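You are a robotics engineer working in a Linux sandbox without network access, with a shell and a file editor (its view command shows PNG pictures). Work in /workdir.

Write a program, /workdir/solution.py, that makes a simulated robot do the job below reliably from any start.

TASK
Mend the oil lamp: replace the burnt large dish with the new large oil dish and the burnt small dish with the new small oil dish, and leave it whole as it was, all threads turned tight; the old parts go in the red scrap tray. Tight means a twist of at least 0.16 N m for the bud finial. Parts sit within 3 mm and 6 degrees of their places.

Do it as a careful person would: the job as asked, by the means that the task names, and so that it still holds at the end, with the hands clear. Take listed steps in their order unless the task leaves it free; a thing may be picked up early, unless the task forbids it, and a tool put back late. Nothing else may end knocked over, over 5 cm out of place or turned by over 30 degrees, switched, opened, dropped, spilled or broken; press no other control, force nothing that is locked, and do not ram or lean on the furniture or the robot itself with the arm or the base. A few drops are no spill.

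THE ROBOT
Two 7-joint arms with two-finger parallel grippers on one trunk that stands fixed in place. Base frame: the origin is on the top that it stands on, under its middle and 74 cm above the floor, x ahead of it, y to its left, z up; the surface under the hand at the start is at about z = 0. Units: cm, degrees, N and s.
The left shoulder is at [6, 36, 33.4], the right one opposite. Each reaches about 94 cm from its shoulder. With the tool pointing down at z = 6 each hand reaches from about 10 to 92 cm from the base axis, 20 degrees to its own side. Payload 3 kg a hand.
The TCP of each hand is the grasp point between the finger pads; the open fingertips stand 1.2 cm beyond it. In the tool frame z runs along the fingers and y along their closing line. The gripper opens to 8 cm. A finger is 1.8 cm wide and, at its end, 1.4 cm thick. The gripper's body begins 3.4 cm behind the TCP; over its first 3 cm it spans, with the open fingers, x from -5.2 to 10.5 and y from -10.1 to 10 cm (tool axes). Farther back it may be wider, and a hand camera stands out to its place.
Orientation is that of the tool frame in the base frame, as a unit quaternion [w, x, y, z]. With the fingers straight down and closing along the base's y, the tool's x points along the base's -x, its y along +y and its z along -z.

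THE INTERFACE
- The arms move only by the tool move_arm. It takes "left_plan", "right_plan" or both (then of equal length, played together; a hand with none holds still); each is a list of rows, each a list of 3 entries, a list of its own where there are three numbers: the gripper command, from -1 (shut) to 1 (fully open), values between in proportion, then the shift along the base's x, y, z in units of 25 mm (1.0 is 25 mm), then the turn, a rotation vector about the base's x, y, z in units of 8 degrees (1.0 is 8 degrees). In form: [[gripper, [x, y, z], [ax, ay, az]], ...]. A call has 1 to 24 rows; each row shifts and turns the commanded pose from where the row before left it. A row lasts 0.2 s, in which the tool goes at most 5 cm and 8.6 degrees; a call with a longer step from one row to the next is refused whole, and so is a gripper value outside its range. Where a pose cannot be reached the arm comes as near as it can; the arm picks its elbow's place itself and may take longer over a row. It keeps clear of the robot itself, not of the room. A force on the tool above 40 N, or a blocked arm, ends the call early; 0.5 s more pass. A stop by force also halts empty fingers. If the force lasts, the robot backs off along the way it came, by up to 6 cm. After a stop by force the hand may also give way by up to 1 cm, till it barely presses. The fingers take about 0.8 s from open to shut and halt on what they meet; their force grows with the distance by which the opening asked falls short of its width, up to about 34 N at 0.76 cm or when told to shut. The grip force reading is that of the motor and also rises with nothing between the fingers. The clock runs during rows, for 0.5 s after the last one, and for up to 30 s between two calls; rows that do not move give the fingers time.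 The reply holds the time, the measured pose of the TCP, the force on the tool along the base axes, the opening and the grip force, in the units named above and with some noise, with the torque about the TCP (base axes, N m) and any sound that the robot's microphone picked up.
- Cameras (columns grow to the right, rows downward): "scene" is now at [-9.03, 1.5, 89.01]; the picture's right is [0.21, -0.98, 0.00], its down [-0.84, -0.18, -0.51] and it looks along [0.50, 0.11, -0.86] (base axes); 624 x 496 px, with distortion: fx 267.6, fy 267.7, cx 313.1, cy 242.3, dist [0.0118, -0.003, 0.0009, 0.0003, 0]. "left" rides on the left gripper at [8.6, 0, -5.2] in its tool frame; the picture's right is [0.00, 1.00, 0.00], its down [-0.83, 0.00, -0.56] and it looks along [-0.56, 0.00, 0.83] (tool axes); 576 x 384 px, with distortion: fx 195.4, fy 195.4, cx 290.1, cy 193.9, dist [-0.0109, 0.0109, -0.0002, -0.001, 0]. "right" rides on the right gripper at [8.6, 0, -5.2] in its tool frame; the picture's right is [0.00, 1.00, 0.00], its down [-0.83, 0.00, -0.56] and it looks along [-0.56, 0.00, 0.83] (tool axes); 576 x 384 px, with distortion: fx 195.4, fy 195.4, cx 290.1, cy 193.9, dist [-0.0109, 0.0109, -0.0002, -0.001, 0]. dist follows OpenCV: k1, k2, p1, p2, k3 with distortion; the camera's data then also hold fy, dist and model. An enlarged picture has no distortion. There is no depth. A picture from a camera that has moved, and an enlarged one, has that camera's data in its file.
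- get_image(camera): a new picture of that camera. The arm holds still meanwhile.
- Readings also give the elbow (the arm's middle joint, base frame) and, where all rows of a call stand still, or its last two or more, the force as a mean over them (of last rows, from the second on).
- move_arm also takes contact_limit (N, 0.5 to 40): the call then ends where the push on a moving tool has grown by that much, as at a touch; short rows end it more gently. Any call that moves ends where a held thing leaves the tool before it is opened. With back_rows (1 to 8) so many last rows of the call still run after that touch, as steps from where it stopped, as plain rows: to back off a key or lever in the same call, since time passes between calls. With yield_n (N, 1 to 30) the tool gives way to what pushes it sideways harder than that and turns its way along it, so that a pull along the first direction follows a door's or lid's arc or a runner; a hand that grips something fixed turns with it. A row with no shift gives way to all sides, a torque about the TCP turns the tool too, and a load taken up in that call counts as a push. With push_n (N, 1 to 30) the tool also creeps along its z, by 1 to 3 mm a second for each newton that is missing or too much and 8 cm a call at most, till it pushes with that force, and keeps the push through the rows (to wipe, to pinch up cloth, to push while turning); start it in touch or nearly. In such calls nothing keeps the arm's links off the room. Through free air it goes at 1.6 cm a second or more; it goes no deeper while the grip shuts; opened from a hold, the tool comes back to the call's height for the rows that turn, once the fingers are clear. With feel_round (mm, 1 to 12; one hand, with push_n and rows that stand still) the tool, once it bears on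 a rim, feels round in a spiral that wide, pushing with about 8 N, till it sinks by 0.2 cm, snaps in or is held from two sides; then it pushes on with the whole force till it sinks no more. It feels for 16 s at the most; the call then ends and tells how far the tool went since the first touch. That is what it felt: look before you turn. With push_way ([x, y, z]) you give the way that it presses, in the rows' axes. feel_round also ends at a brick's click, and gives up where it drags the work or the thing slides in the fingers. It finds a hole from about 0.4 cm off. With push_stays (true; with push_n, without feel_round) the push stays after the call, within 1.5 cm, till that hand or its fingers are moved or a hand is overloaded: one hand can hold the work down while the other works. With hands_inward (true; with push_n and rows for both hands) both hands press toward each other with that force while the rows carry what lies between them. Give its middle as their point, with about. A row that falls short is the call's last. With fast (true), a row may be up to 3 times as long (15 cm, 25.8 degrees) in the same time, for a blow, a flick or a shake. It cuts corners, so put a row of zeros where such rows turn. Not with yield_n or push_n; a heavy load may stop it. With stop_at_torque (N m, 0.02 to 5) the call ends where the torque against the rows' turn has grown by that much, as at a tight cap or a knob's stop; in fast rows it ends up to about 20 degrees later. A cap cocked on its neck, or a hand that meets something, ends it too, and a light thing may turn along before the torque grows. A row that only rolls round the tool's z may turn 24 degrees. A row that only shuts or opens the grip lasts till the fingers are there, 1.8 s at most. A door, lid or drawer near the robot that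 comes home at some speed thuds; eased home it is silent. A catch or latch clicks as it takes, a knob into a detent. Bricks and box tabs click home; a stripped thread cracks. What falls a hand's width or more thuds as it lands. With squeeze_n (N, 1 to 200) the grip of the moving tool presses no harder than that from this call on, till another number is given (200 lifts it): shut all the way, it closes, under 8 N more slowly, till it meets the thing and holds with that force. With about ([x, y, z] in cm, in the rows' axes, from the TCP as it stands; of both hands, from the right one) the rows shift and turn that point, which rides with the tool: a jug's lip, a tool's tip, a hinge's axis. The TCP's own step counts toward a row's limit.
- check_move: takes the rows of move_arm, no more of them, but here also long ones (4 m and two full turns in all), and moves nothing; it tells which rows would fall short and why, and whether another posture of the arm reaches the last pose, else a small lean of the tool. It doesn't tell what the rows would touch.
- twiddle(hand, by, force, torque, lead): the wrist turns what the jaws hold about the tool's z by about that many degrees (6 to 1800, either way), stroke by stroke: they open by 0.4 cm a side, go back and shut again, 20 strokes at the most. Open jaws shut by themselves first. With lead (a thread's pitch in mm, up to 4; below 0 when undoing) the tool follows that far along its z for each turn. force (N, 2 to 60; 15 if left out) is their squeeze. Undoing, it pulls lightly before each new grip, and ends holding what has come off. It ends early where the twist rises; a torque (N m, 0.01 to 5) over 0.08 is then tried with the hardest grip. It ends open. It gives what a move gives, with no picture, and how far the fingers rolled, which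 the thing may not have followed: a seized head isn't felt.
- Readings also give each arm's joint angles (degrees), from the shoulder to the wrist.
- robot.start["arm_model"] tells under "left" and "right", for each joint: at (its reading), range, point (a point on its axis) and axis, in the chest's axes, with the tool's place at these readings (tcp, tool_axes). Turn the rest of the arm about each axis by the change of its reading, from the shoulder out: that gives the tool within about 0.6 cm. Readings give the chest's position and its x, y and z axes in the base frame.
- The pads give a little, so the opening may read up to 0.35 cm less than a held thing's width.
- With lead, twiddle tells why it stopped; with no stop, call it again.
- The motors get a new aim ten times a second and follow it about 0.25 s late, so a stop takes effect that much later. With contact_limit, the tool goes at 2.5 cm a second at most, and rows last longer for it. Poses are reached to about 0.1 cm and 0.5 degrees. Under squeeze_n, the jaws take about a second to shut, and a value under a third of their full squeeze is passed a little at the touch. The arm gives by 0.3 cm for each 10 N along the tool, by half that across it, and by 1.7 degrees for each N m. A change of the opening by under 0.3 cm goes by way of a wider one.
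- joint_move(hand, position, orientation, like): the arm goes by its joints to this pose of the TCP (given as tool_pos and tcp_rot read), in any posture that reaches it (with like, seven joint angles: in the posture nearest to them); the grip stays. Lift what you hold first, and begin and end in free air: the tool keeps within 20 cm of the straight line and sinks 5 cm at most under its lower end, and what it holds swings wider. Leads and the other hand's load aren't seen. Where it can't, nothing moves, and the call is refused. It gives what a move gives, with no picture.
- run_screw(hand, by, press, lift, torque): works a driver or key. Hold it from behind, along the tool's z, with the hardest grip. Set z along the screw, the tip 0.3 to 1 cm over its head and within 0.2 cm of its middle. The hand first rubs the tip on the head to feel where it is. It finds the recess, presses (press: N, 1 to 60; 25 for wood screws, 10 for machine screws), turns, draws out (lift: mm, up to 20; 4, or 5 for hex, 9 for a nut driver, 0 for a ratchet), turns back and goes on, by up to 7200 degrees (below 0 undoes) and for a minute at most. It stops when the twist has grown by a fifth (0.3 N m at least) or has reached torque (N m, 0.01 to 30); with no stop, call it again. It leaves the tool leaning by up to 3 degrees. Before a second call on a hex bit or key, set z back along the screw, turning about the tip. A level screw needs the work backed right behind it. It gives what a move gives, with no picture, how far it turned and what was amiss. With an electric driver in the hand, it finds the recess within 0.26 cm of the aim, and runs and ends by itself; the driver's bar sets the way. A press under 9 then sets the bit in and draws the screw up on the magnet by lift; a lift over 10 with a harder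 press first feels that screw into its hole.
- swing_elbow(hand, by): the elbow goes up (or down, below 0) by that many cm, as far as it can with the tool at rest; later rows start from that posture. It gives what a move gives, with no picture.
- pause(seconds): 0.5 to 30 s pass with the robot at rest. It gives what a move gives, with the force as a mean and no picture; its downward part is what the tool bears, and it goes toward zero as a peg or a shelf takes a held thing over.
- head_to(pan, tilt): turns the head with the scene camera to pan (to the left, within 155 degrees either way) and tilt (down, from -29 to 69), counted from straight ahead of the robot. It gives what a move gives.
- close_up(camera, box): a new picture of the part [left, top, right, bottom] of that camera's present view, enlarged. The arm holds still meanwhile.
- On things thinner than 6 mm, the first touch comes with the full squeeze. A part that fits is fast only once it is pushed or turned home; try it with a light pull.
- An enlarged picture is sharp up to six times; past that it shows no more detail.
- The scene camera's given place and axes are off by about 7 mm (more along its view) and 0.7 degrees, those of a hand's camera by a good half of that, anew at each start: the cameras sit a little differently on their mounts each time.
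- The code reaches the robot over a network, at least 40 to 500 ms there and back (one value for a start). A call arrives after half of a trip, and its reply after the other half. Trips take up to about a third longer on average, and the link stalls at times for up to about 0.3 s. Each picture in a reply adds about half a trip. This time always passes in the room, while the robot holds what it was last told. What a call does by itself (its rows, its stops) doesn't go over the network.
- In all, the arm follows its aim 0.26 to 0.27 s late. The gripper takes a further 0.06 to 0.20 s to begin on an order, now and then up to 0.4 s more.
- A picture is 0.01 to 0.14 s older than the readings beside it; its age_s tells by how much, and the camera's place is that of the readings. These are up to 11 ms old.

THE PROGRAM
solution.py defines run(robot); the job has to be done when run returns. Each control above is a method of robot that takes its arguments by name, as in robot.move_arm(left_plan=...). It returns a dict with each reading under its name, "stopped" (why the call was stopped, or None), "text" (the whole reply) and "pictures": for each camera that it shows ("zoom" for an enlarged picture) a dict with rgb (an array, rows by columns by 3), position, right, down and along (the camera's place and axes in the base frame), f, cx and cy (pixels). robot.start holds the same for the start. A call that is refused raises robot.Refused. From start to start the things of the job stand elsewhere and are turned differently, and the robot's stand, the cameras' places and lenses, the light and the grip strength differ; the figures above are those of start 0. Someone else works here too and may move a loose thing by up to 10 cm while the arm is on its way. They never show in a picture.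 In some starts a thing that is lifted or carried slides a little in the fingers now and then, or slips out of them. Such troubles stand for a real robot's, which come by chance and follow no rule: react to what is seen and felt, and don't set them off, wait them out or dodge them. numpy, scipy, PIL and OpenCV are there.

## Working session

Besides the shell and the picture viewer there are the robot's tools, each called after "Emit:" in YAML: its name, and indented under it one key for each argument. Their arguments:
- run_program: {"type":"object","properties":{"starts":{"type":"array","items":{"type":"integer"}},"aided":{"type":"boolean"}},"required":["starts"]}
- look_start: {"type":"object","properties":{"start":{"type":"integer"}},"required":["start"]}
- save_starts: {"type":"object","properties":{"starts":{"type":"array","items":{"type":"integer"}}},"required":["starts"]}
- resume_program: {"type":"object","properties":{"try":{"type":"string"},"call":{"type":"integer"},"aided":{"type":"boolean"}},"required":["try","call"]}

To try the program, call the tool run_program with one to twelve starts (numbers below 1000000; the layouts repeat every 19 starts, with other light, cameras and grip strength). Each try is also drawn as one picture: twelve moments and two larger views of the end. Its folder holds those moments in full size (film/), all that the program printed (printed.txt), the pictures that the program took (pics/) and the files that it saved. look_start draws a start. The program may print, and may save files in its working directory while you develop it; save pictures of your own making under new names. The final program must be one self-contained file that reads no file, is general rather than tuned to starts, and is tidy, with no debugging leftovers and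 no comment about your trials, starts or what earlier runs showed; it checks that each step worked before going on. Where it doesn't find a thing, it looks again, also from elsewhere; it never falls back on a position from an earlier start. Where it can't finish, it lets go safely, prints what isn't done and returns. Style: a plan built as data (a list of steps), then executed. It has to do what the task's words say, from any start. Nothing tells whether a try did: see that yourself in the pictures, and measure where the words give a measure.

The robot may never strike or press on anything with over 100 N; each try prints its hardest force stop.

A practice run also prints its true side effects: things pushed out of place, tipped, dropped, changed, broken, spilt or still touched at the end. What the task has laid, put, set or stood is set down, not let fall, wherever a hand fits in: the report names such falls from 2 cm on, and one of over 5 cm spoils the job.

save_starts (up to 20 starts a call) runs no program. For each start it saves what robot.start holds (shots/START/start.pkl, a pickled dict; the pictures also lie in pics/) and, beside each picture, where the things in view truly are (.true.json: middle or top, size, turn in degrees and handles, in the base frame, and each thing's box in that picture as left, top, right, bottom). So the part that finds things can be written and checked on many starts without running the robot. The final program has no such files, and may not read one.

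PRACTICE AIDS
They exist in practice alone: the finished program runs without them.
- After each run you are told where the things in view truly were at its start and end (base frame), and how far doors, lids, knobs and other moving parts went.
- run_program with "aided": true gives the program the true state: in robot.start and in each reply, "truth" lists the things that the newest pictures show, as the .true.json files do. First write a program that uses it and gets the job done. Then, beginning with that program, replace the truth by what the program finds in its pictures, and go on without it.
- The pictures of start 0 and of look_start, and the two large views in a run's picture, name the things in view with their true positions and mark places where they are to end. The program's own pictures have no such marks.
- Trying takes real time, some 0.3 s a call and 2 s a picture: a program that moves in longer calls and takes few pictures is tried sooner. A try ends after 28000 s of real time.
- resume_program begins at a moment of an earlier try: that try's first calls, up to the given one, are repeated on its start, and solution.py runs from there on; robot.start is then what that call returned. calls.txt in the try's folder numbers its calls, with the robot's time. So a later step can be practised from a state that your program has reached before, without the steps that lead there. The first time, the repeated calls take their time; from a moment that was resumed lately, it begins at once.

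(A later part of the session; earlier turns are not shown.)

View /workdir/pics/m.png

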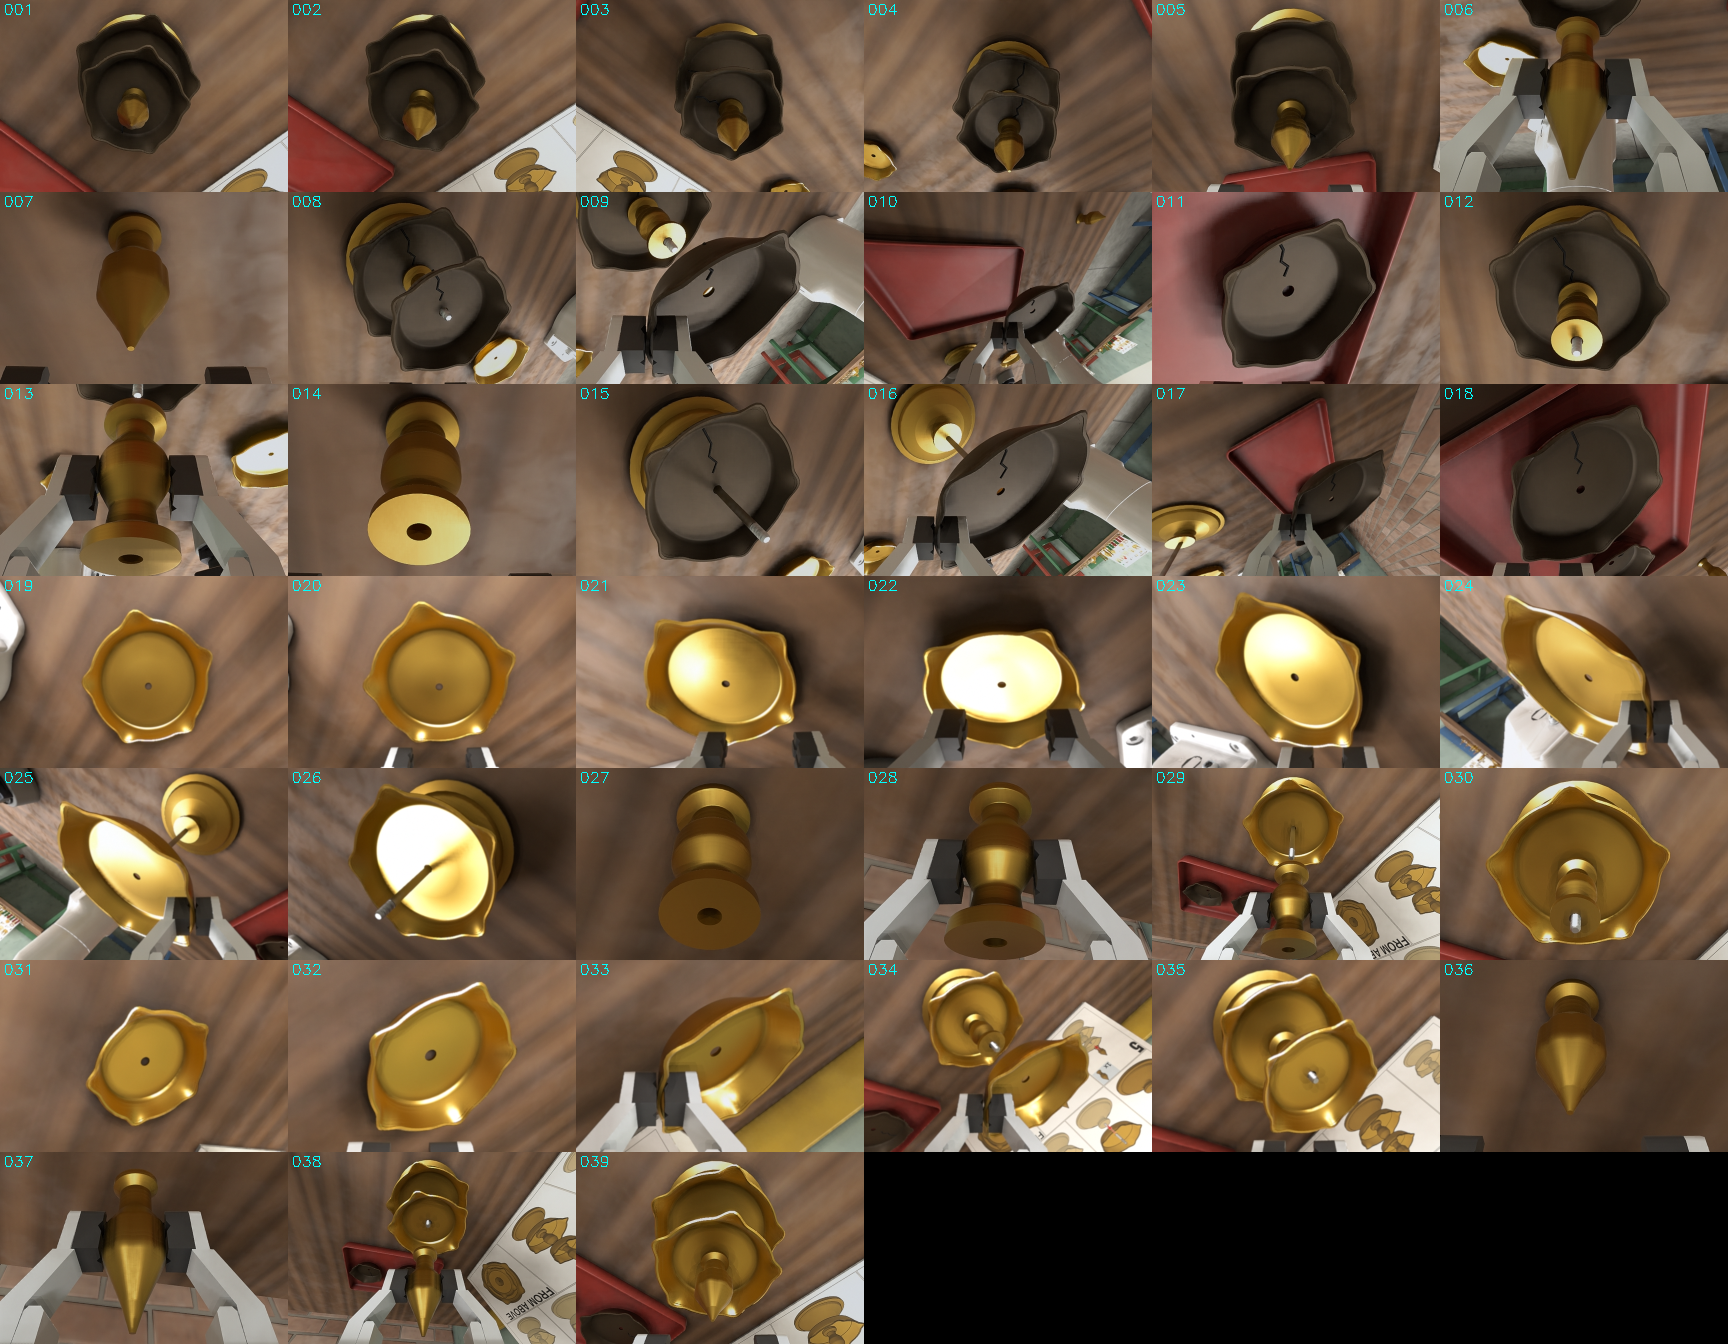

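```bash
cd /workdir; wc -l dev/*.py; cat dev/p1_base.py dev/p1b_shapes.py dev/p2_motion.py
```

```text
   14 dev/col.py
   15 dev/e1.py
   15 dev/kin.py
   57 dev/lib0.py
   74 dev/mock.py
   99 dev/p1_base.py
   69 dev/p1b_shapes.py
  162 dev/p2_motion.py
  118 dev/p2b_room.py
  160 dev/p3_coarse.py
   46 dev/p4_aided.py
  495 dev/p5_job.py
   22 dev/rect.py
   19 dev/t_coarse.py
   16 dev/top.py
   17 dev/why.py
   28 dev/x_common.py
    9 dev/x_tail.py
 1435 total
"""Mend the oil lamp: swap its two burnt dishes for the new ones and screw the finial tight.

Lengths are in cm and angles in degrees. A pose is a 4 x 4 matrix in the base frame. A thing's
own frame has its origin in the middle of its underside and z up its axis; a dish's x points
at one of its five spouts.
"""
from dataclasses import dataclass

import cv2
import numpy as np
from scipy import ndimage
from scipy.spatial.transform import Rotation


class Trouble(Exception):
    """Something did not work out as it should."""


# ---------------------------------------------------------------- geometry

X, Y, Z = np.eye(3)


def turn(axis, degrees):
    pose = np.eye(4)
    pose[:3, :3] = Rotation.from_rotvec(np.asarray(axis, float) * degrees, degrees=True).as_matrix()
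    return pose


def shift(vector):
    pose = np.eye(4)
    pose[:len(vector), 3] = vector
    return pose


def upright(position, yaw=0.0):
    return shift(position) @ turn(Z, yaw)


def raised(pose, height):
    return shift(Z * height) @ pose


def inverse(pose):
    return np.linalg.inv(pose)


def carry(pose, points):
    """The points, given in the frame of a pose (or of a stack of poses), in the outer frame."""
    return points @ np.swapaxes(pose[..., :3, :3], -1, -2) + pose[..., None, :3, 3]


def length(vectors):
    return np.linalg.norm(vectors, axis=-1)


def unit(vectors):
    return vectors / np.maximum(length(vectors), 1e-9)[..., None]


def wrap(degrees, period=360.0):
    return (degrees + period / 2) % period - period / 2


def bearing(vectors):
    return np.degrees(np.arctan2(vectors[..., 1], vectors[..., 0]))


def ring(radius, height, degrees):
    angles = np.radians(degrees)
    return np.stack(np.broadcast_arrays(radius * np.cos(angles), radius * np.sin(angles), height), -1)


def lean(pose):
    """How far the z axis of a pose is from pointing straight up."""
    return float(np.degrees(np.arccos(np.clip(pose[2, 2], -1, 1))))


def difference(start, end):
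    """The shift and the rotation vector, in base axes, that lead from one pose to another."""
    rotation = Rotation.from_matrix(end[:3, :3] @ start[:3, :3].T)
    return end[:3, 3] - start[:3, 3], rotation.as_rotvec(degrees=True)


def nudged(pose, step, rotation):
    moved = turn(rotation, 1.0) @ pose
    moved[:3, 3] = pose[:3, 3] + step
    return moved


def line(start, end, pace=4.0, turn_pace=8.0):
    """Evenly spaced poses from just after start up to end."""
    step, rotation = difference(start, end)
    count = max(1, int(np.ceil(max(length(step) / pace, length(rotation) / turn_pace))))
    return [nudged(start, step * k / count, rotation * k / count) for k in range(1, count + 1)]


FINGERS_DOWN = turn(Y, 180)


# ---------------------------------------------------------------- the things

@dataclass(frozen=True)
class Shape:
    """A turned part. Its section is a closed line of (radius, height) points."""
    section: tuple
    bulk: tuple                 # upright cylinders (radius, height) that hold it
    grip: tuple = None          # where the TCP goes, as (radius, height)
    opening: float = 0.0        # of the jaws, to go round it
    thickness: float = 0.0      # between the shut jaws
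    rim: float = 0.0            # a dish's radius between the spouts
    spout: float = 0.0          # how far the spouts stand out


def dish_shape(rim, spout):
    section = ((0.35, 0), (rim - 1.0, 0), (rim - 0.15, 1.75), (rim, 1.88), (rim - 0.12, 2.0),
               (rim - 0.3, 1.88), (rim - 1.1, 0.3), (0.35, 0.3))
    return Shape(section, ((rim + spout, 2.0),), (rim - 0.17, 2.0), 1.4, 0.37, rim, spout)


LARGE_DISH = dish_shape(5.9, 0.66)
SMALL_DISH = dish_shape(4.25, 0.45)
FOOT = Shape(((0, 0), (6, 0), (6, 0.4), (1.7, 2.5), (1.7, 4.4), (0.3, 4.4), (0.3, 11.4), (0, 11.4)),
             ((6.0, 0.7), (4.8, 1.5), (3.4, 2.6), (1.9, 4.4), (0.4, 11.4)))
STEM = Shape(((0.35, 0), (1.5, 0), (1.5, 5.6), (0.35, 5.6)), ((1.5, 5.6),), (0, 3.6), 4.5, 2.78)
FINIAL = Shape(((0, 0), (1.25, 0), (1.25, 3.6), (0, 5.8)), ((1.3, 5.8),), (0, 3.2), 4.0, 2.46)

WALL_SLOPE = 23.0
SPOUT_SPACING = 72.0
ROD_TOP = 11.4
THREAD_PITCH = 0.1
TRAY_HALF, TRAY_FLOOR, TRAY_HEIGHT = np.array([10.0, 13.0]), 0.4, 2.2
LEAFLET_HALF_WIDTH, LEAFLET_HALF_DEPTH, LEAFLET_HEIGHT = 21.0, 9.65, 26.5


@dataclass(eq=False)
class Part:
    name: str
    shape: Shape
    seat: float                 # its height on the lamp
    colour: str
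    place: str                  # "lamp", "table", "tray" or "hand"
    pose: np.ndarray = None
    measured: bool = False      # whether its pose comes from a close look


def lamp_parts():
    return [Part("foot", FOOT, 0.0, "brass", "lamp"),
            Part("burnt large dish", LARGE_DISH, 4.4, "dark", "lamp"),
            Part("stem", STEM, 4.7, "brass", "lamp"),
            Part("burnt small dish", SMALL_DISH, 10.3, "dark", "lamp"),
            Part("finial", FINIAL, 10.6, "brass", "lamp"),
            Part("new large dish", LARGE_DISH, 4.4, "brass", "table"),
            Part("new small dish", SMALL_DISH, 10.3, "brass", "table")]


def grips(shape):
    """The tool's poses in a part's frame, in families whose members differ only by a turn of the part.

    A dish is pinched by its wall between two spouts, with the camera on one side or the other.
    """
    radius, height = shape.grip
    if not shape.rim:
        return [np.array([upright([0, 0, height], spin) @ FINGERS_DOWN for spin in range(0, 360, 20)])]
    pinch = shift([radius, 0, height]) @ turn(Y, WALL_SLOPE)
    return [np.array([turn(Z, (k + 0.5) * SPOUT_SPACING) @ pinch @ turn(Z, side) @ FINGERS_DOWN for k in range(5)])
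            for side in (90, -90)]


# ---------------------------------------------------------------- the arms

# Balls (x, y, z, radius) in the tool frame that cover the hand, its camera and the wrist.
HAND_BALLS = np.array(
    [(x, y, -4.4, 1.0) for x in (-1.2, 1.2) for y in np.linspace(-9.2, 9.2, 15)]
    + [(0, y, -8.0, 3.2) for y in np.linspace(-7.2, 7.2, 7)]
    + [(-2.2, 0, -7.0, 3.2), (8.7, 0, -5.8, 2.4), (5.5, 0, -8.5, 2.5), (0, 6, -13.0, 3.0), (0, -6, -13.0, 3.0)]
    + [(0, 0, z, 5.0) for z in (-13, -17, -21, -25)])
FINGER_BALLS = np.array([(0, 0.7, z, 1.0) for z in (0.3, -1.0)] + [(0, 1.3, -2.4, 1.3)])
# Balls that cover the links: the joint they are placed from, the joint whose axis runs along the link and
# the way along it, the joint whose axis runs across the link and the way along that, and the radius.
SHOULDER_BALLS = [(1, 0, -7, 1, -4, 5.8), (1, 0, 0, 1, -7.5, 5.6), (1, 0, 0, 1, 0, 5.8), (1, 2, 0, 1, 7.5, 5.6),
                  (1, 2, 7, 1, 4, 5.8), (1, 2, 14, 1, 0, 6.5), (1, 2, 22, 1, 0, 7.0)]
FOREARM_BALLS = [(3, 2, 0, 3, 6, 8.0), (3, 2, 0, 3, -6, 8.0), (4, 4, -29, 5, 0, 8.5), (4, 4, -22, 5, 0, 7.5),
                 (4, 4, -17, 5, 5, 5.5), (4, 4, -9, 5, 8.3, 4.5), (4, 4, 0, 5, 8, 5.0), (4, 4, 0, 5, 0, 5.5)]
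ROWS_PER_CALL = 24


class Chain:
    """The kinematics of one arm, with its elbow up."""

    def __init__(self, model, chest):
        self.readings = np.array(model["at"])
        self.limits = np.array(model["range"])
        self.points = np.array(model["point"]) + chest
        self.axes = unit(np.array(model["axis"]))
        self.tool = shift(np.array(model["tcp"]) + chest)
        self.tool[:3, :3] = np.array(model["tool_axes"]).T
        self.shoulder = self.points[0]
        self.sense = np.sign(self.axes[0, 2])

    def forward(self, angles):
        frame = np.tile(np.eye(4), (len(angles), 1, 1))
        points, axes = [], []
        for point, axis, change in zip(self.points, self.axes, (angles - self.readings).T):
            points.append(frame[:, :3, :3] @ point + frame[:, :3, 3])
            axes.append(frame[:, :3, :3] @ axis)
            joint = np.tile(np.eye(4), (len(angles), 1, 1))
            joint[:, :3, :3] = Rotation.from_rotvec(np.outer(change, axis), degrees=True).as_matrix()
            joint[:, :3, 3] = point - joint[:, :3, :3] @ point
            frame = frame @ joint
        return np.stack(points, 1), np.stack(axes, 1), frame @ self.tool

    def spin(self, poses):
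        """The tool's turn about the vertical, counted so that it lies in the wrist's range."""
        plain = poses @ FINGERS_DOWN
        spin = np.degrees(np.arctan2(plain[..., 1, 0] - plain[..., 0, 1], plain[..., 0, 0] + plain[..., 1, 1]))
        wrist = poses[..., :3, 3] - 20.0 * poses[..., :3, 2]
        middle = bearing(wrist - self.shoulder) - self.sense * self.limits[6].mean()
        return middle + wrap(spin - middle)

    def solve(self, poses, facing=None):
        """For each pose: the balls that cover the arm, how many degrees it is inside the easy range, its angles.

        The shoulder faces the given way, or else the wrist.
        """
        heading = bearing(poses[:, :3, 3] - 20.0 * poses[:, :3, 2] - self.shoulder)
        angles = np.tile([0.0, -10.0, 0.0, 125.0, 0.0, 60.0, 0.0], (len(poses), 1))
        angles[:, 0] = self.sense * (heading if facing is None else facing)
        angles[:, 2] = self.sense * heading - angles[:, 0]
        angles[:, 6] = self.sense * (heading - self.spin(poses))
        for _ in range(12):
            points, axes, tool = self.forward(angles)
            twist = Rotation.from_matrix(poses[:, :3, :3] @ np.swapaxes(tool[:, :3, :3], 1, 2)).as_rotvec()
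            error = np.hstack([poses[:, :3, 3] - tool[:, :3, 3], 20 * twist])
            slope = np.concatenate([np.cross(axes, tool[:, None, :3, 3] - points), 20 * axes], 2)
            slope[:, 2 if facing is None else 0] = 0
            normal = slope @ np.swapaxes(slope, 1, 2) + np.eye(7)
            change = np.degrees(np.linalg.solve(normal, slope @ error[..., None])[..., 0])
            angles += change / np.maximum(1, np.abs(change).max(1, keepdims=True) / 25)
        low = np.array([-120, -62, -100, 58, -85, 10, self.limits[6, 0] + 20])
        high = np.array([120, 85, 100, 167, 85, 150, self.limits[6, 1] - 20])
        ease = np.minimum(angles - low, high - angles).min(1)
        return link_balls(points, axes * self.sense), np.where(length(error) < 0.3, ease, -90.0), angles


def link_balls(points, axes):
    """Balls that cover an arm from the shoulder to the wrist, from its joints' places and axes."""
    return np.stack([np.insert(points[:, joint] + way * axes[:, along] + side * axes[:, across], 3, radius, 1)
                     for joint, along, way, across, side, radius in SHOULDER_BALLS + FOREARM_BALLS], 1)


def placed_balls(poses, balls):
    centres = carry(poses, balls[:, :3])
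    return np.concatenate([centres, np.broadcast_to(balls[:, 3:], centres.shape[:-1] + (1,))], -1)


def tool_balls(opening):
    finger = FINGER_BALLS + [0, opening / 2, 0, 0]
    return np.vstack([HAND_BALLS, finger, finger * [1, -1, 1, 1]])


class Arm:
    """One arm: its readings, the pose it was last told to take, and its plain moves."""

    def __init__(self, robot, name):
        self.robot, self.name = robot, name
        self.chain = Chain(robot.start["arm_model"][name], np.array(robot.start["chest position"]))
        self.read(robot.start)
        self.aim = self.pose
        self.grip = float(np.clip(self.width / 4 - 1, -1, 1))
        self.load = None
        self.hold = None

    def read(self, reply):
        w, x, y, z = reply[self.name + "_tcp_rot"]
        self.pose = shift(reply[self.name + "_tool_pos"])
        self.pose[:3, :3] = Rotation.from_quat([x, y, z, w]).as_matrix()
        self.force = np.array(reply.get(self.name + "_mean force", reply[self.name + "_wrist_force"]))
        self.moment = np.array(reply[self.name + "_moment"])
        self.width = reply[self.name + "_grip_width"]
        self.angles = np.array(reply[self.name + "_joint angles"])
        self.clock = reply['clock']  # DEV
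        if reply.get('stopped') or 'sound' in reply['text']: print('   STOP', self.name, self.clock, reply.get('stopped'), [l for l in reply['text'].split(chr(10)) if 'sound' in l])  # DEV
        return reply

    def balls(self):
        points, axes, _ = self.chain.forward(self.angles[None])
        return np.vstack([link_balls(points, axes * self.chain.sense)[0], placed_balls(self.pose, tool_balls(self.width))])

    def follow(self, poses, **options):
        """Go through the poses, one row each; return why the arm stopped early, or None."""
        for first in range(0, len(poses), ROWS_PER_CALL):
            rows = []
            for pose in poses[first:first + ROWS_PER_CALL]:
                step, rotation = difference(self.aim, pose)
                rows.append([self.grip, np.round(step / 2.5, 6).tolist(), np.round(rotation / 8, 6).tolist()])
                self.aim = pose
            reply = self.read(self.robot.move_arm(**{self.name + "_plan": rows}, **options))
            if reply["stopped"] or "out of reach" in reply["text"]:
                self.aim = self.pose
                return reply["stopped"] or "out of reach"
        return None

    def go(self, pose, pace=3.0, **options):
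        return self.follow(line(self.aim, pose, pace), **options)

    def rest(self, rows=2):
        return self.follow([self.aim] * rows)

    def settle(self, pose, within=0.025):
        """Trim the commanded pose until the measured one is the pose asked for."""
        for _ in range(4):
            step, rotation = difference(self.pose, pose)
            if length(step) < within and length(rotation) < 12 * within:
                break
            self.follow(line(self.aim, nudged(self.aim, step, rotation)) + [nudged(self.aim, step, rotation)])

    def face(self, way):
        """Turn the shoulder's narrow side a certain way, with the hand staying where it is."""
        _, ease, angles = self.chain.solve(self.aim[None], way)
        if ease[0] > 0 and abs(angles[0, 0] - self.angles[0]) > 10:
            x, y, z, w = Rotation.from_matrix(self.aim[:3, :3]).as_quat().tolist()
            self.read(self.robot.joint_move(hand=self.name, position=self.aim[:3, 3].tolist(),
                                            orientation=[w, x, y, z], like=angles[0].tolist()))
            self.aim = self.pose

    def set_jaws(self, opening, **options):
        self.grip = float(np.clip(opening / 4 - 1, -1, 1))
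        return self.follow([self.aim], **options)
```

```bash
cd /workdir; cat dev/p2b_room.py dev/p3_coarse.py
```

```text
# ---------------------------------------------------------------- keeping clear

ELBOW_GIVE = 5.0    # an arm swings its forearm this far round the other's shoulder by itself


def outside_cylinder(points, radius, height):
    over = np.stack([length(points[..., :2]) - radius, np.abs(points[..., 2] - height / 2) - height / 2], -1)
    return length(np.maximum(over, 0)) + np.minimum(over.max(-1), 0)


def outside_rod(points, start, end, radius):
    start, way = np.array(start, float), np.subtract(end, start)
    share = np.clip((points - start) @ way / (way @ way), 0, 1)
    return length(points - start - share[..., None] * way) - radius


def gap_between(balls, others):
    """For each stack of balls, the smallest gap to any of the other balls."""
    centres, other_centres = balls[..., :3], others[:, :3]
    squares = (centres ** 2).sum(-1)[..., None] + (other_centres ** 2).sum(-1) - 2 * centres @ other_centres.T
    return (np.sqrt(np.maximum(squares, 0)) - balls[..., 3:] - others[:, 3]).min((-1, -2))


def load_balls(shape, hold):
    radius, height = shape.bulk[0]
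    if shape.rim:
        centres = np.vstack([ring(radius - 1.3, 1.2, np.arange(0, 360, 18)), ring(radius / 3, 1.2, ROUND[::2])])
        return placed_balls(hold, np.insert(centres, 3, 1.2, 1))
    return placed_balls(hold, np.array([(0, 0, z, radius) for z in (radius, height / 2)]))


class Room:
    """What is known to stand round the arms, and how well poses and ways keep clear of it."""

    def __init__(self, arms, parts):
        self.arms, self.parts = arms, parts
        self.walls = []
        self.leaflet = None
        self.tray = None

    def other(self, arm):
        return next(each for each in self.arms if each is not arm)

    def clearance(self, balls, ignored=()):
        """For each stack of balls, the room that is left beyond a safe margin."""
        points = balls[..., :3]
        gaps = [outside_rod(points, (0, 0, 0), (0, 0, 12), 6.5), outside_rod(points, (0, 0, 12), (-13, 0, 88), 5.5)]
        gaps += [distance - 3.0 - points @ way for way, distance in self.walls]
        for arm in self.arms:
            around = points - arm.chain.shoulder * [1, 1, 0]
            gaps += [outside_cylinder(around, *size) for size in ((10.5, 4), (8.5, 13), (7.5, 36))]
        if self.leaflet is not None:
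            x, y, z = np.moveaxis(carry(inverse(self.leaflet), points), -1, 0)
            across, up = unit(np.array([LEAFLET_HEIGHT, LEAFLET_HALF_DEPTH]))
            faces = np.maximum((np.abs(x) - LEAFLET_HALF_DEPTH) * across + z * up, z - LEAFLET_HEIGHT)
            gaps.append(np.maximum(faces, np.abs(y) - LEAFLET_HALF_WIDTH) - 2.0)
        if self.tray is not None:
            local = carry(inverse(self.tray), points)
            from_rim = (np.abs(local[..., :2]) - TRAY_HALF + 0.15).max(-1)
            gaps.append(np.hypot(from_rim, np.maximum(local[..., 2] - TRAY_HEIGHT + 0.2, 0)) - 0.7)
        for part in self.parts:
            if part.pose is not None and part.place != "hand" and part not in ignored:
                local = carry(inverse(part.pose), points)
                gaps += [outside_cylinder(local, *size) - 0.8 for size in part.shape.bulk]
        return (np.min(gaps, 0) - balls[..., 3]).min(-1)

    def comfort(self, arm, poses, opening=None, ignored=(), idle=None, loaded=False):
        """For each tool pose a mark up to 3: below 0 it is out of reach or too near to something."""
        poses = np.asarray(poses)
        links, ease, _ = arm.chain.solve(poses)
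        balls = tool_balls(arm.width if opening is None else opening)
        if loaded:
            balls = np.vstack([balls, load_balls(arm.load.shape, arm.hold)])
        hand, forearm = placed_balls(poses, balls), links[:, len(SHOULDER_BALLS):]
        idle = self.other(arm).balls() if idle is None else idle
        yielding = idle - np.outer(np.arange(len(idle)) < 5, [0, 0, 0, ELBOW_GIVE])
        gap = np.minimum(gap_between(hand, idle) - 2.0, gap_between(forearm, yielding))
        room = self.clearance(np.concatenate([hand, forearm], 1), ignored)
        return np.min([room, gap, 0.8 + gap / 6, ease / 6], 0).clip(None, 3)

    def route(self, arm, goal):
        """The lowest clear way to a pose: up to a height, across, and down from it."""
        best_mark, best = -0.5, None
        lowest = min(arm.aim[2, 3], goal[2, 3])
        if length(goal[:2, 3] - arm.aim[:2, 3]) > 6:
            lowest = max(lowest, 13)
        allowance = np.minimum(self.comfort(arm, [arm.aim, goal], loaded=arm.load is not None) - 1.0, 0)
        for height in [lowest] + [z for z in (13, 17, 21, 26, 32, 38, 45) if z > lowest + 1]:
            for reach in (None, 48, 39, 32):
                legs = travel(arm.chain, arm.aim, goal, height, reach)
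                marks = self.comfort(arm, legs, loaded=arm.load is not None)
                ends = np.exp(-np.arange(len(legs)) / 4)
                mark = (marks - np.minimum(allowance[0] * ends, allowance[1] * ends[::-1])).min()
                if mark > 0.7:
                    return legs
                if mark > best_mark + 0.1:
                    best_mark, best = mark, legs
        return best


def travel(chain, start, goal, height, reach):
    """Poses from start to goal by way of a height: straight across, or round the shoulder at a reach."""
    first, last = (raised(pose, max(0, height - pose[2, 3])) for pose in (start, goal))
    corners = (np.array([first[:3, 3], last[:3, 3]]) - chain.shoulder) * [1, 1, 0]
    if reach:
        corners = np.insert(corners, 1, ring(reach, 0, np.linspace(*bearing(corners), 7)[1:-1]), 0)
    gone = np.insert(np.cumsum(length(np.diff(corners, axis=0)) + 1e-6), 0, 0)
    spins = chain.spin(start), chain.spin(goal)
    plain = first @ turn(Z, spins[0])
    step, rotation = difference(plain, last @ turn(Z, spins[1]))
    count = int(max(np.hypot(gone[-1], step[2]) / 4.4, (length(rotation) + abs(spins[1] - spins[0])) / 7.8)) + 1
    shares = np.arange(count + 1) / count
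    points = np.stack([np.interp(shares * gone[-1], gone, values) for values in corners.T], 1)
    turns = bearing(points) + np.interp(shares, [0, 1], spins - bearing(points[[0, -1]]))
    legs = [nudged(plain, point - points[0] + Z * share * step[2], share * rotation) @ turn(Z, -spin)
            for share, point, spin in zip(shares, points, turns)] + [goal]
    return [pose for a, b in zip([start] + legs, legs) for pose in line(a, b, 4.8, 8.5)]

# ---------------------------------------------------------------- pictures

def camera_pose(data):
    pose = shift(data["position"])
    axes = np.array([data["right"], data["down"], data["along"]]).T
    pose[:3, :3] = Rotation.from_matrix(axes).as_matrix()
    return pose


def grid(*axes):
    return np.stack(np.meshgrid(*axes, indexing="ij"), -1).reshape(-1, len(axes)).astype(float)


def span(half, step):
    return np.arange(-round(half / step), round(half / step) + 1) * step


class Picture:
    """A picture with its camera. For a hand's camera, tool and opening tell where the hand was."""

    def __init__(self, data):
        self.rgb = np.asarray(data["rgb"], np.float32)
        self.camera = camera_pose(data)
        self.focal = np.array([data["f"], data.get("fy", data["f"])])
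        self.centre = np.array([data["cx"], data["cy"]])
        self.distortion = data.get("dist")
        self.size = np.array(self.rgb.shape[1::-1])
        self.tool = None
        self.opening = None
        self.colours = {}

    def project(self, points, camera=None):
        camera = self.camera if camera is None else camera
        local = (points - camera[:3, 3]) @ camera[:3, :3]
        flat = np.clip(local[..., :2] / np.maximum(local[..., 2:], 1e-3), -4, 4)
        if self.distortion is not None:
            square = (flat ** 2).sum(-1, keepdims=True)
            flat = flat * np.clip(1 + square * (self.distortion[0] + square * self.distortion[1]), 0.8, 1.3)
        return flat * self.focal + self.centre

    def shows(self, pixels, border=0):
        return np.all((pixels >= border) & (pixels <= self.size - 1 - border), -1)

    def sample(self, layer, pixels):
        index = np.clip(np.rint(pixels).astype(int), 0, self.size - 1)
        return layer[index[..., 1], index[..., 0]] * self.shows(pixels)

    def sort_colours(self, robot_balls):
        """Make a layer for each colour: 1 where it is, -1 where it is not, 0 behind the robot."""
        logs = np.log(cv2.GaussianBlur(self.rgb, (0, 0), 0.7) + 6)
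        red, green, blue = np.moveaxis(logs, -1, 0)
        brown = (np.abs(red - green - 0.33) < 0.17) & (np.abs(green - blue - 0.32) < 0.2)
        table = self.project(grid(np.arange(0, 56, 0.5), np.arange(-70, 60, 0.5), [0]))
        columns, rows = np.rint(table[self.sample(brown, table)]).astype(int).T
        if len(rows) < 50:
            raise Trouble("the table is not in view")
        red, green, blue = np.moveaxis(logs - np.median(logs[rows, columns], 0), -1, 0)
        yellowness, redness = green - blue, red - green
        pale = (redness < -0.13) & (yellowness < 0.1)
        brass = yellowness > 0.33
        glare = (self.rgb[..., :2].min(-1) > 235) & ndimage.binary_fill_holes(
            ndimage.binary_closing(brass, iterations=2))
        layers = {"brass": brass | glare,
                  "red": redness > 0.35,
                  "dark": (green < -0.3) & (redness < 0.35) & (yellowness > -0.12),
                  "paper": (green > 0.55) & (yellowness < 0.05) & (redness > -0.42),
                  "wood": (np.abs(redness) < 0.13) & (np.abs(yellowness) < 0.2) & (green > -0.55)}
        layers["lamp"] = layers["brass"] | layers["dark"]
        robot = np.zeros(green.shape, np.uint8)
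        around = unit(grid(*[[-1, -0.4, 0.4, 1]] * 3))
        for *centre, radius in robot_balls:
            if (centre - self.camera[:3, 3]) @ self.camera[:3, 2] > radius:
                hull = cv2.convexHull(self.project(centre + radius * around).astype(np.int32))
                cv2.fillConvexPoly(robot, hull, 1)
        seen = ~((robot > 0) & pale & ~glare)
        self.colours = {name: (2.0 * layer - 1) * seen for name, layer in layers.items()}
        return self

    def colour_at(self, name, points):
        return self.sample(self.colours[name], self.project(points))


# ---------------------------------------------------------------- finding things by colour

# A pattern is a list of (points, colour, weight); a weight below 0 asks for any other colour.
ROUND = np.arange(0, 360, 30.0)


def frame_points(half_x, half_y, height):
    along = np.linspace(-0.85, 0.85, 5)
    return np.vstack([grid(along * half_x, [-half_y, half_y], [height]),
                      grid([-half_x, half_x], along * half_y, [height])])


def dish_pattern(radius, colour):
    inside = np.vstack([ring(radius - 0.9, 1.6, ROUND), ring(radius / 2, 1.0, ROUND[::2])])
    return [(inside, colour, 0.55), (ring(radius + 1.4, 1.4, ROUND), colour, -0.3),
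            (ring(radius + 2.5, 0.0, ROUND), "paper", -0.15)]


def leaflet_pattern():
    slope = np.hypot(LEAFLET_HALF_DEPTH, LEAFLET_HEIGHT) / 2
    face = shift([-LEAFLET_HALF_DEPTH / 2, 0, LEAFLET_HEIGHT / 2]) @ turn(
        Y, -np.degrees(np.arctan2(LEAFLET_HEIGHT, LEAFLET_HALF_DEPTH)))
    front = grid([-LEAFLET_HALF_DEPTH - 1.5], np.linspace(-18, 18, 7), [0])
    return [(carry(face, frame_points(slope - 1.2, LEAFLET_HALF_WIDTH - 1.2, 0)), "paper", 0.55),
            (carry(face, frame_points(slope + 1.2, LEAFLET_HALF_WIDTH + 1.2, 0)), "paper", -0.3),
            (front, "wood", 0.15)]


def tray_pattern():
    return [(frame_points(*(TRAY_HALF - 1.0), 1.5), "red", 0.6),
            (frame_points(*(TRAY_HALF + 1.2), 1.5), "red", -0.4)]


def lamp_pattern():
    dishes = np.vstack([ring(5.0, 6.2, ROUND), ring(3.3, 12.0, ROUND)])
    return [(dishes, "dark", 0.4), (ring(5.3, 0.5, ROUND), "lamp", 0.25),
            (ring(0.4, 14.0, ROUND[::3]), "brass", 0.15), (ring(9.0, 4.0, ROUND), "lamp", -0.2)]


def match(picture, pattern, places):
    """How well a pattern fits at each of the places (x, y, yaw), from -1 to 1."""
    scores = np.zeros(len(places))
    for yaw in np.unique(places[:, 2]):
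        chosen = places[:, 2] == yaw
        origins = places[chosen] * [1, 1, 0]
        for points, colour, weight in pattern:
            where = origins[:, None] + carry(turn(Z, yaw), points)
            scores[chosen] += weight * picture.colour_at(colour, where).mean(1)
    return scores


def spot_pattern(picture, pattern, yaws=(0,), allowed=None):
    """The best fit of a pattern anywhere on the table, as (score, pose)."""
    step = 1.0 if len(yaws) == 1 else 2.0
    places = grid(np.arange(-10, 85, step), np.arange(-90, 80, step), yaws)
    if allowed is not None:
        places = places[allowed(places * [1, 1, 0])]
    places = places[match(picture, pattern, places).argmax()] + grid(
        span(3, 0.4), span(3, 0.4), [0] if len(yaws) == 1 else span(8, 1))
    scores = match(picture, pattern, places)
    x, y, yaw = places[scores >= scores.max() - 0.02].mean(0)
    return scores.max(), upright([x, y, 0], yaw)


def spot_wall(picture):
    """The yellow strip along the back wall: (the way to it, its distance, its right end), or None."""
    points = grid(np.arange(0, 120, 1.0), np.arange(-120, 120, 1.0), [0])
    points = points[picture.colour_at("brass", points) > 0]
    most, found = 120, None
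    for way in ring(1.0, 0.0, np.arange(-75.0, 75.5)):
        counts = np.convolve(np.histogram(points @ way, np.arange(35, 130))[0], np.ones(6), "valid")
        if counts.max() > most:
            most, distance = counts.max(), 35.0 + counts.argmax()
            strip = points[np.abs(points @ way - distance - 3) < 3]
            found = way, distance, np.percentile(strip @ np.cross(way, Z), 99)
    return found
```

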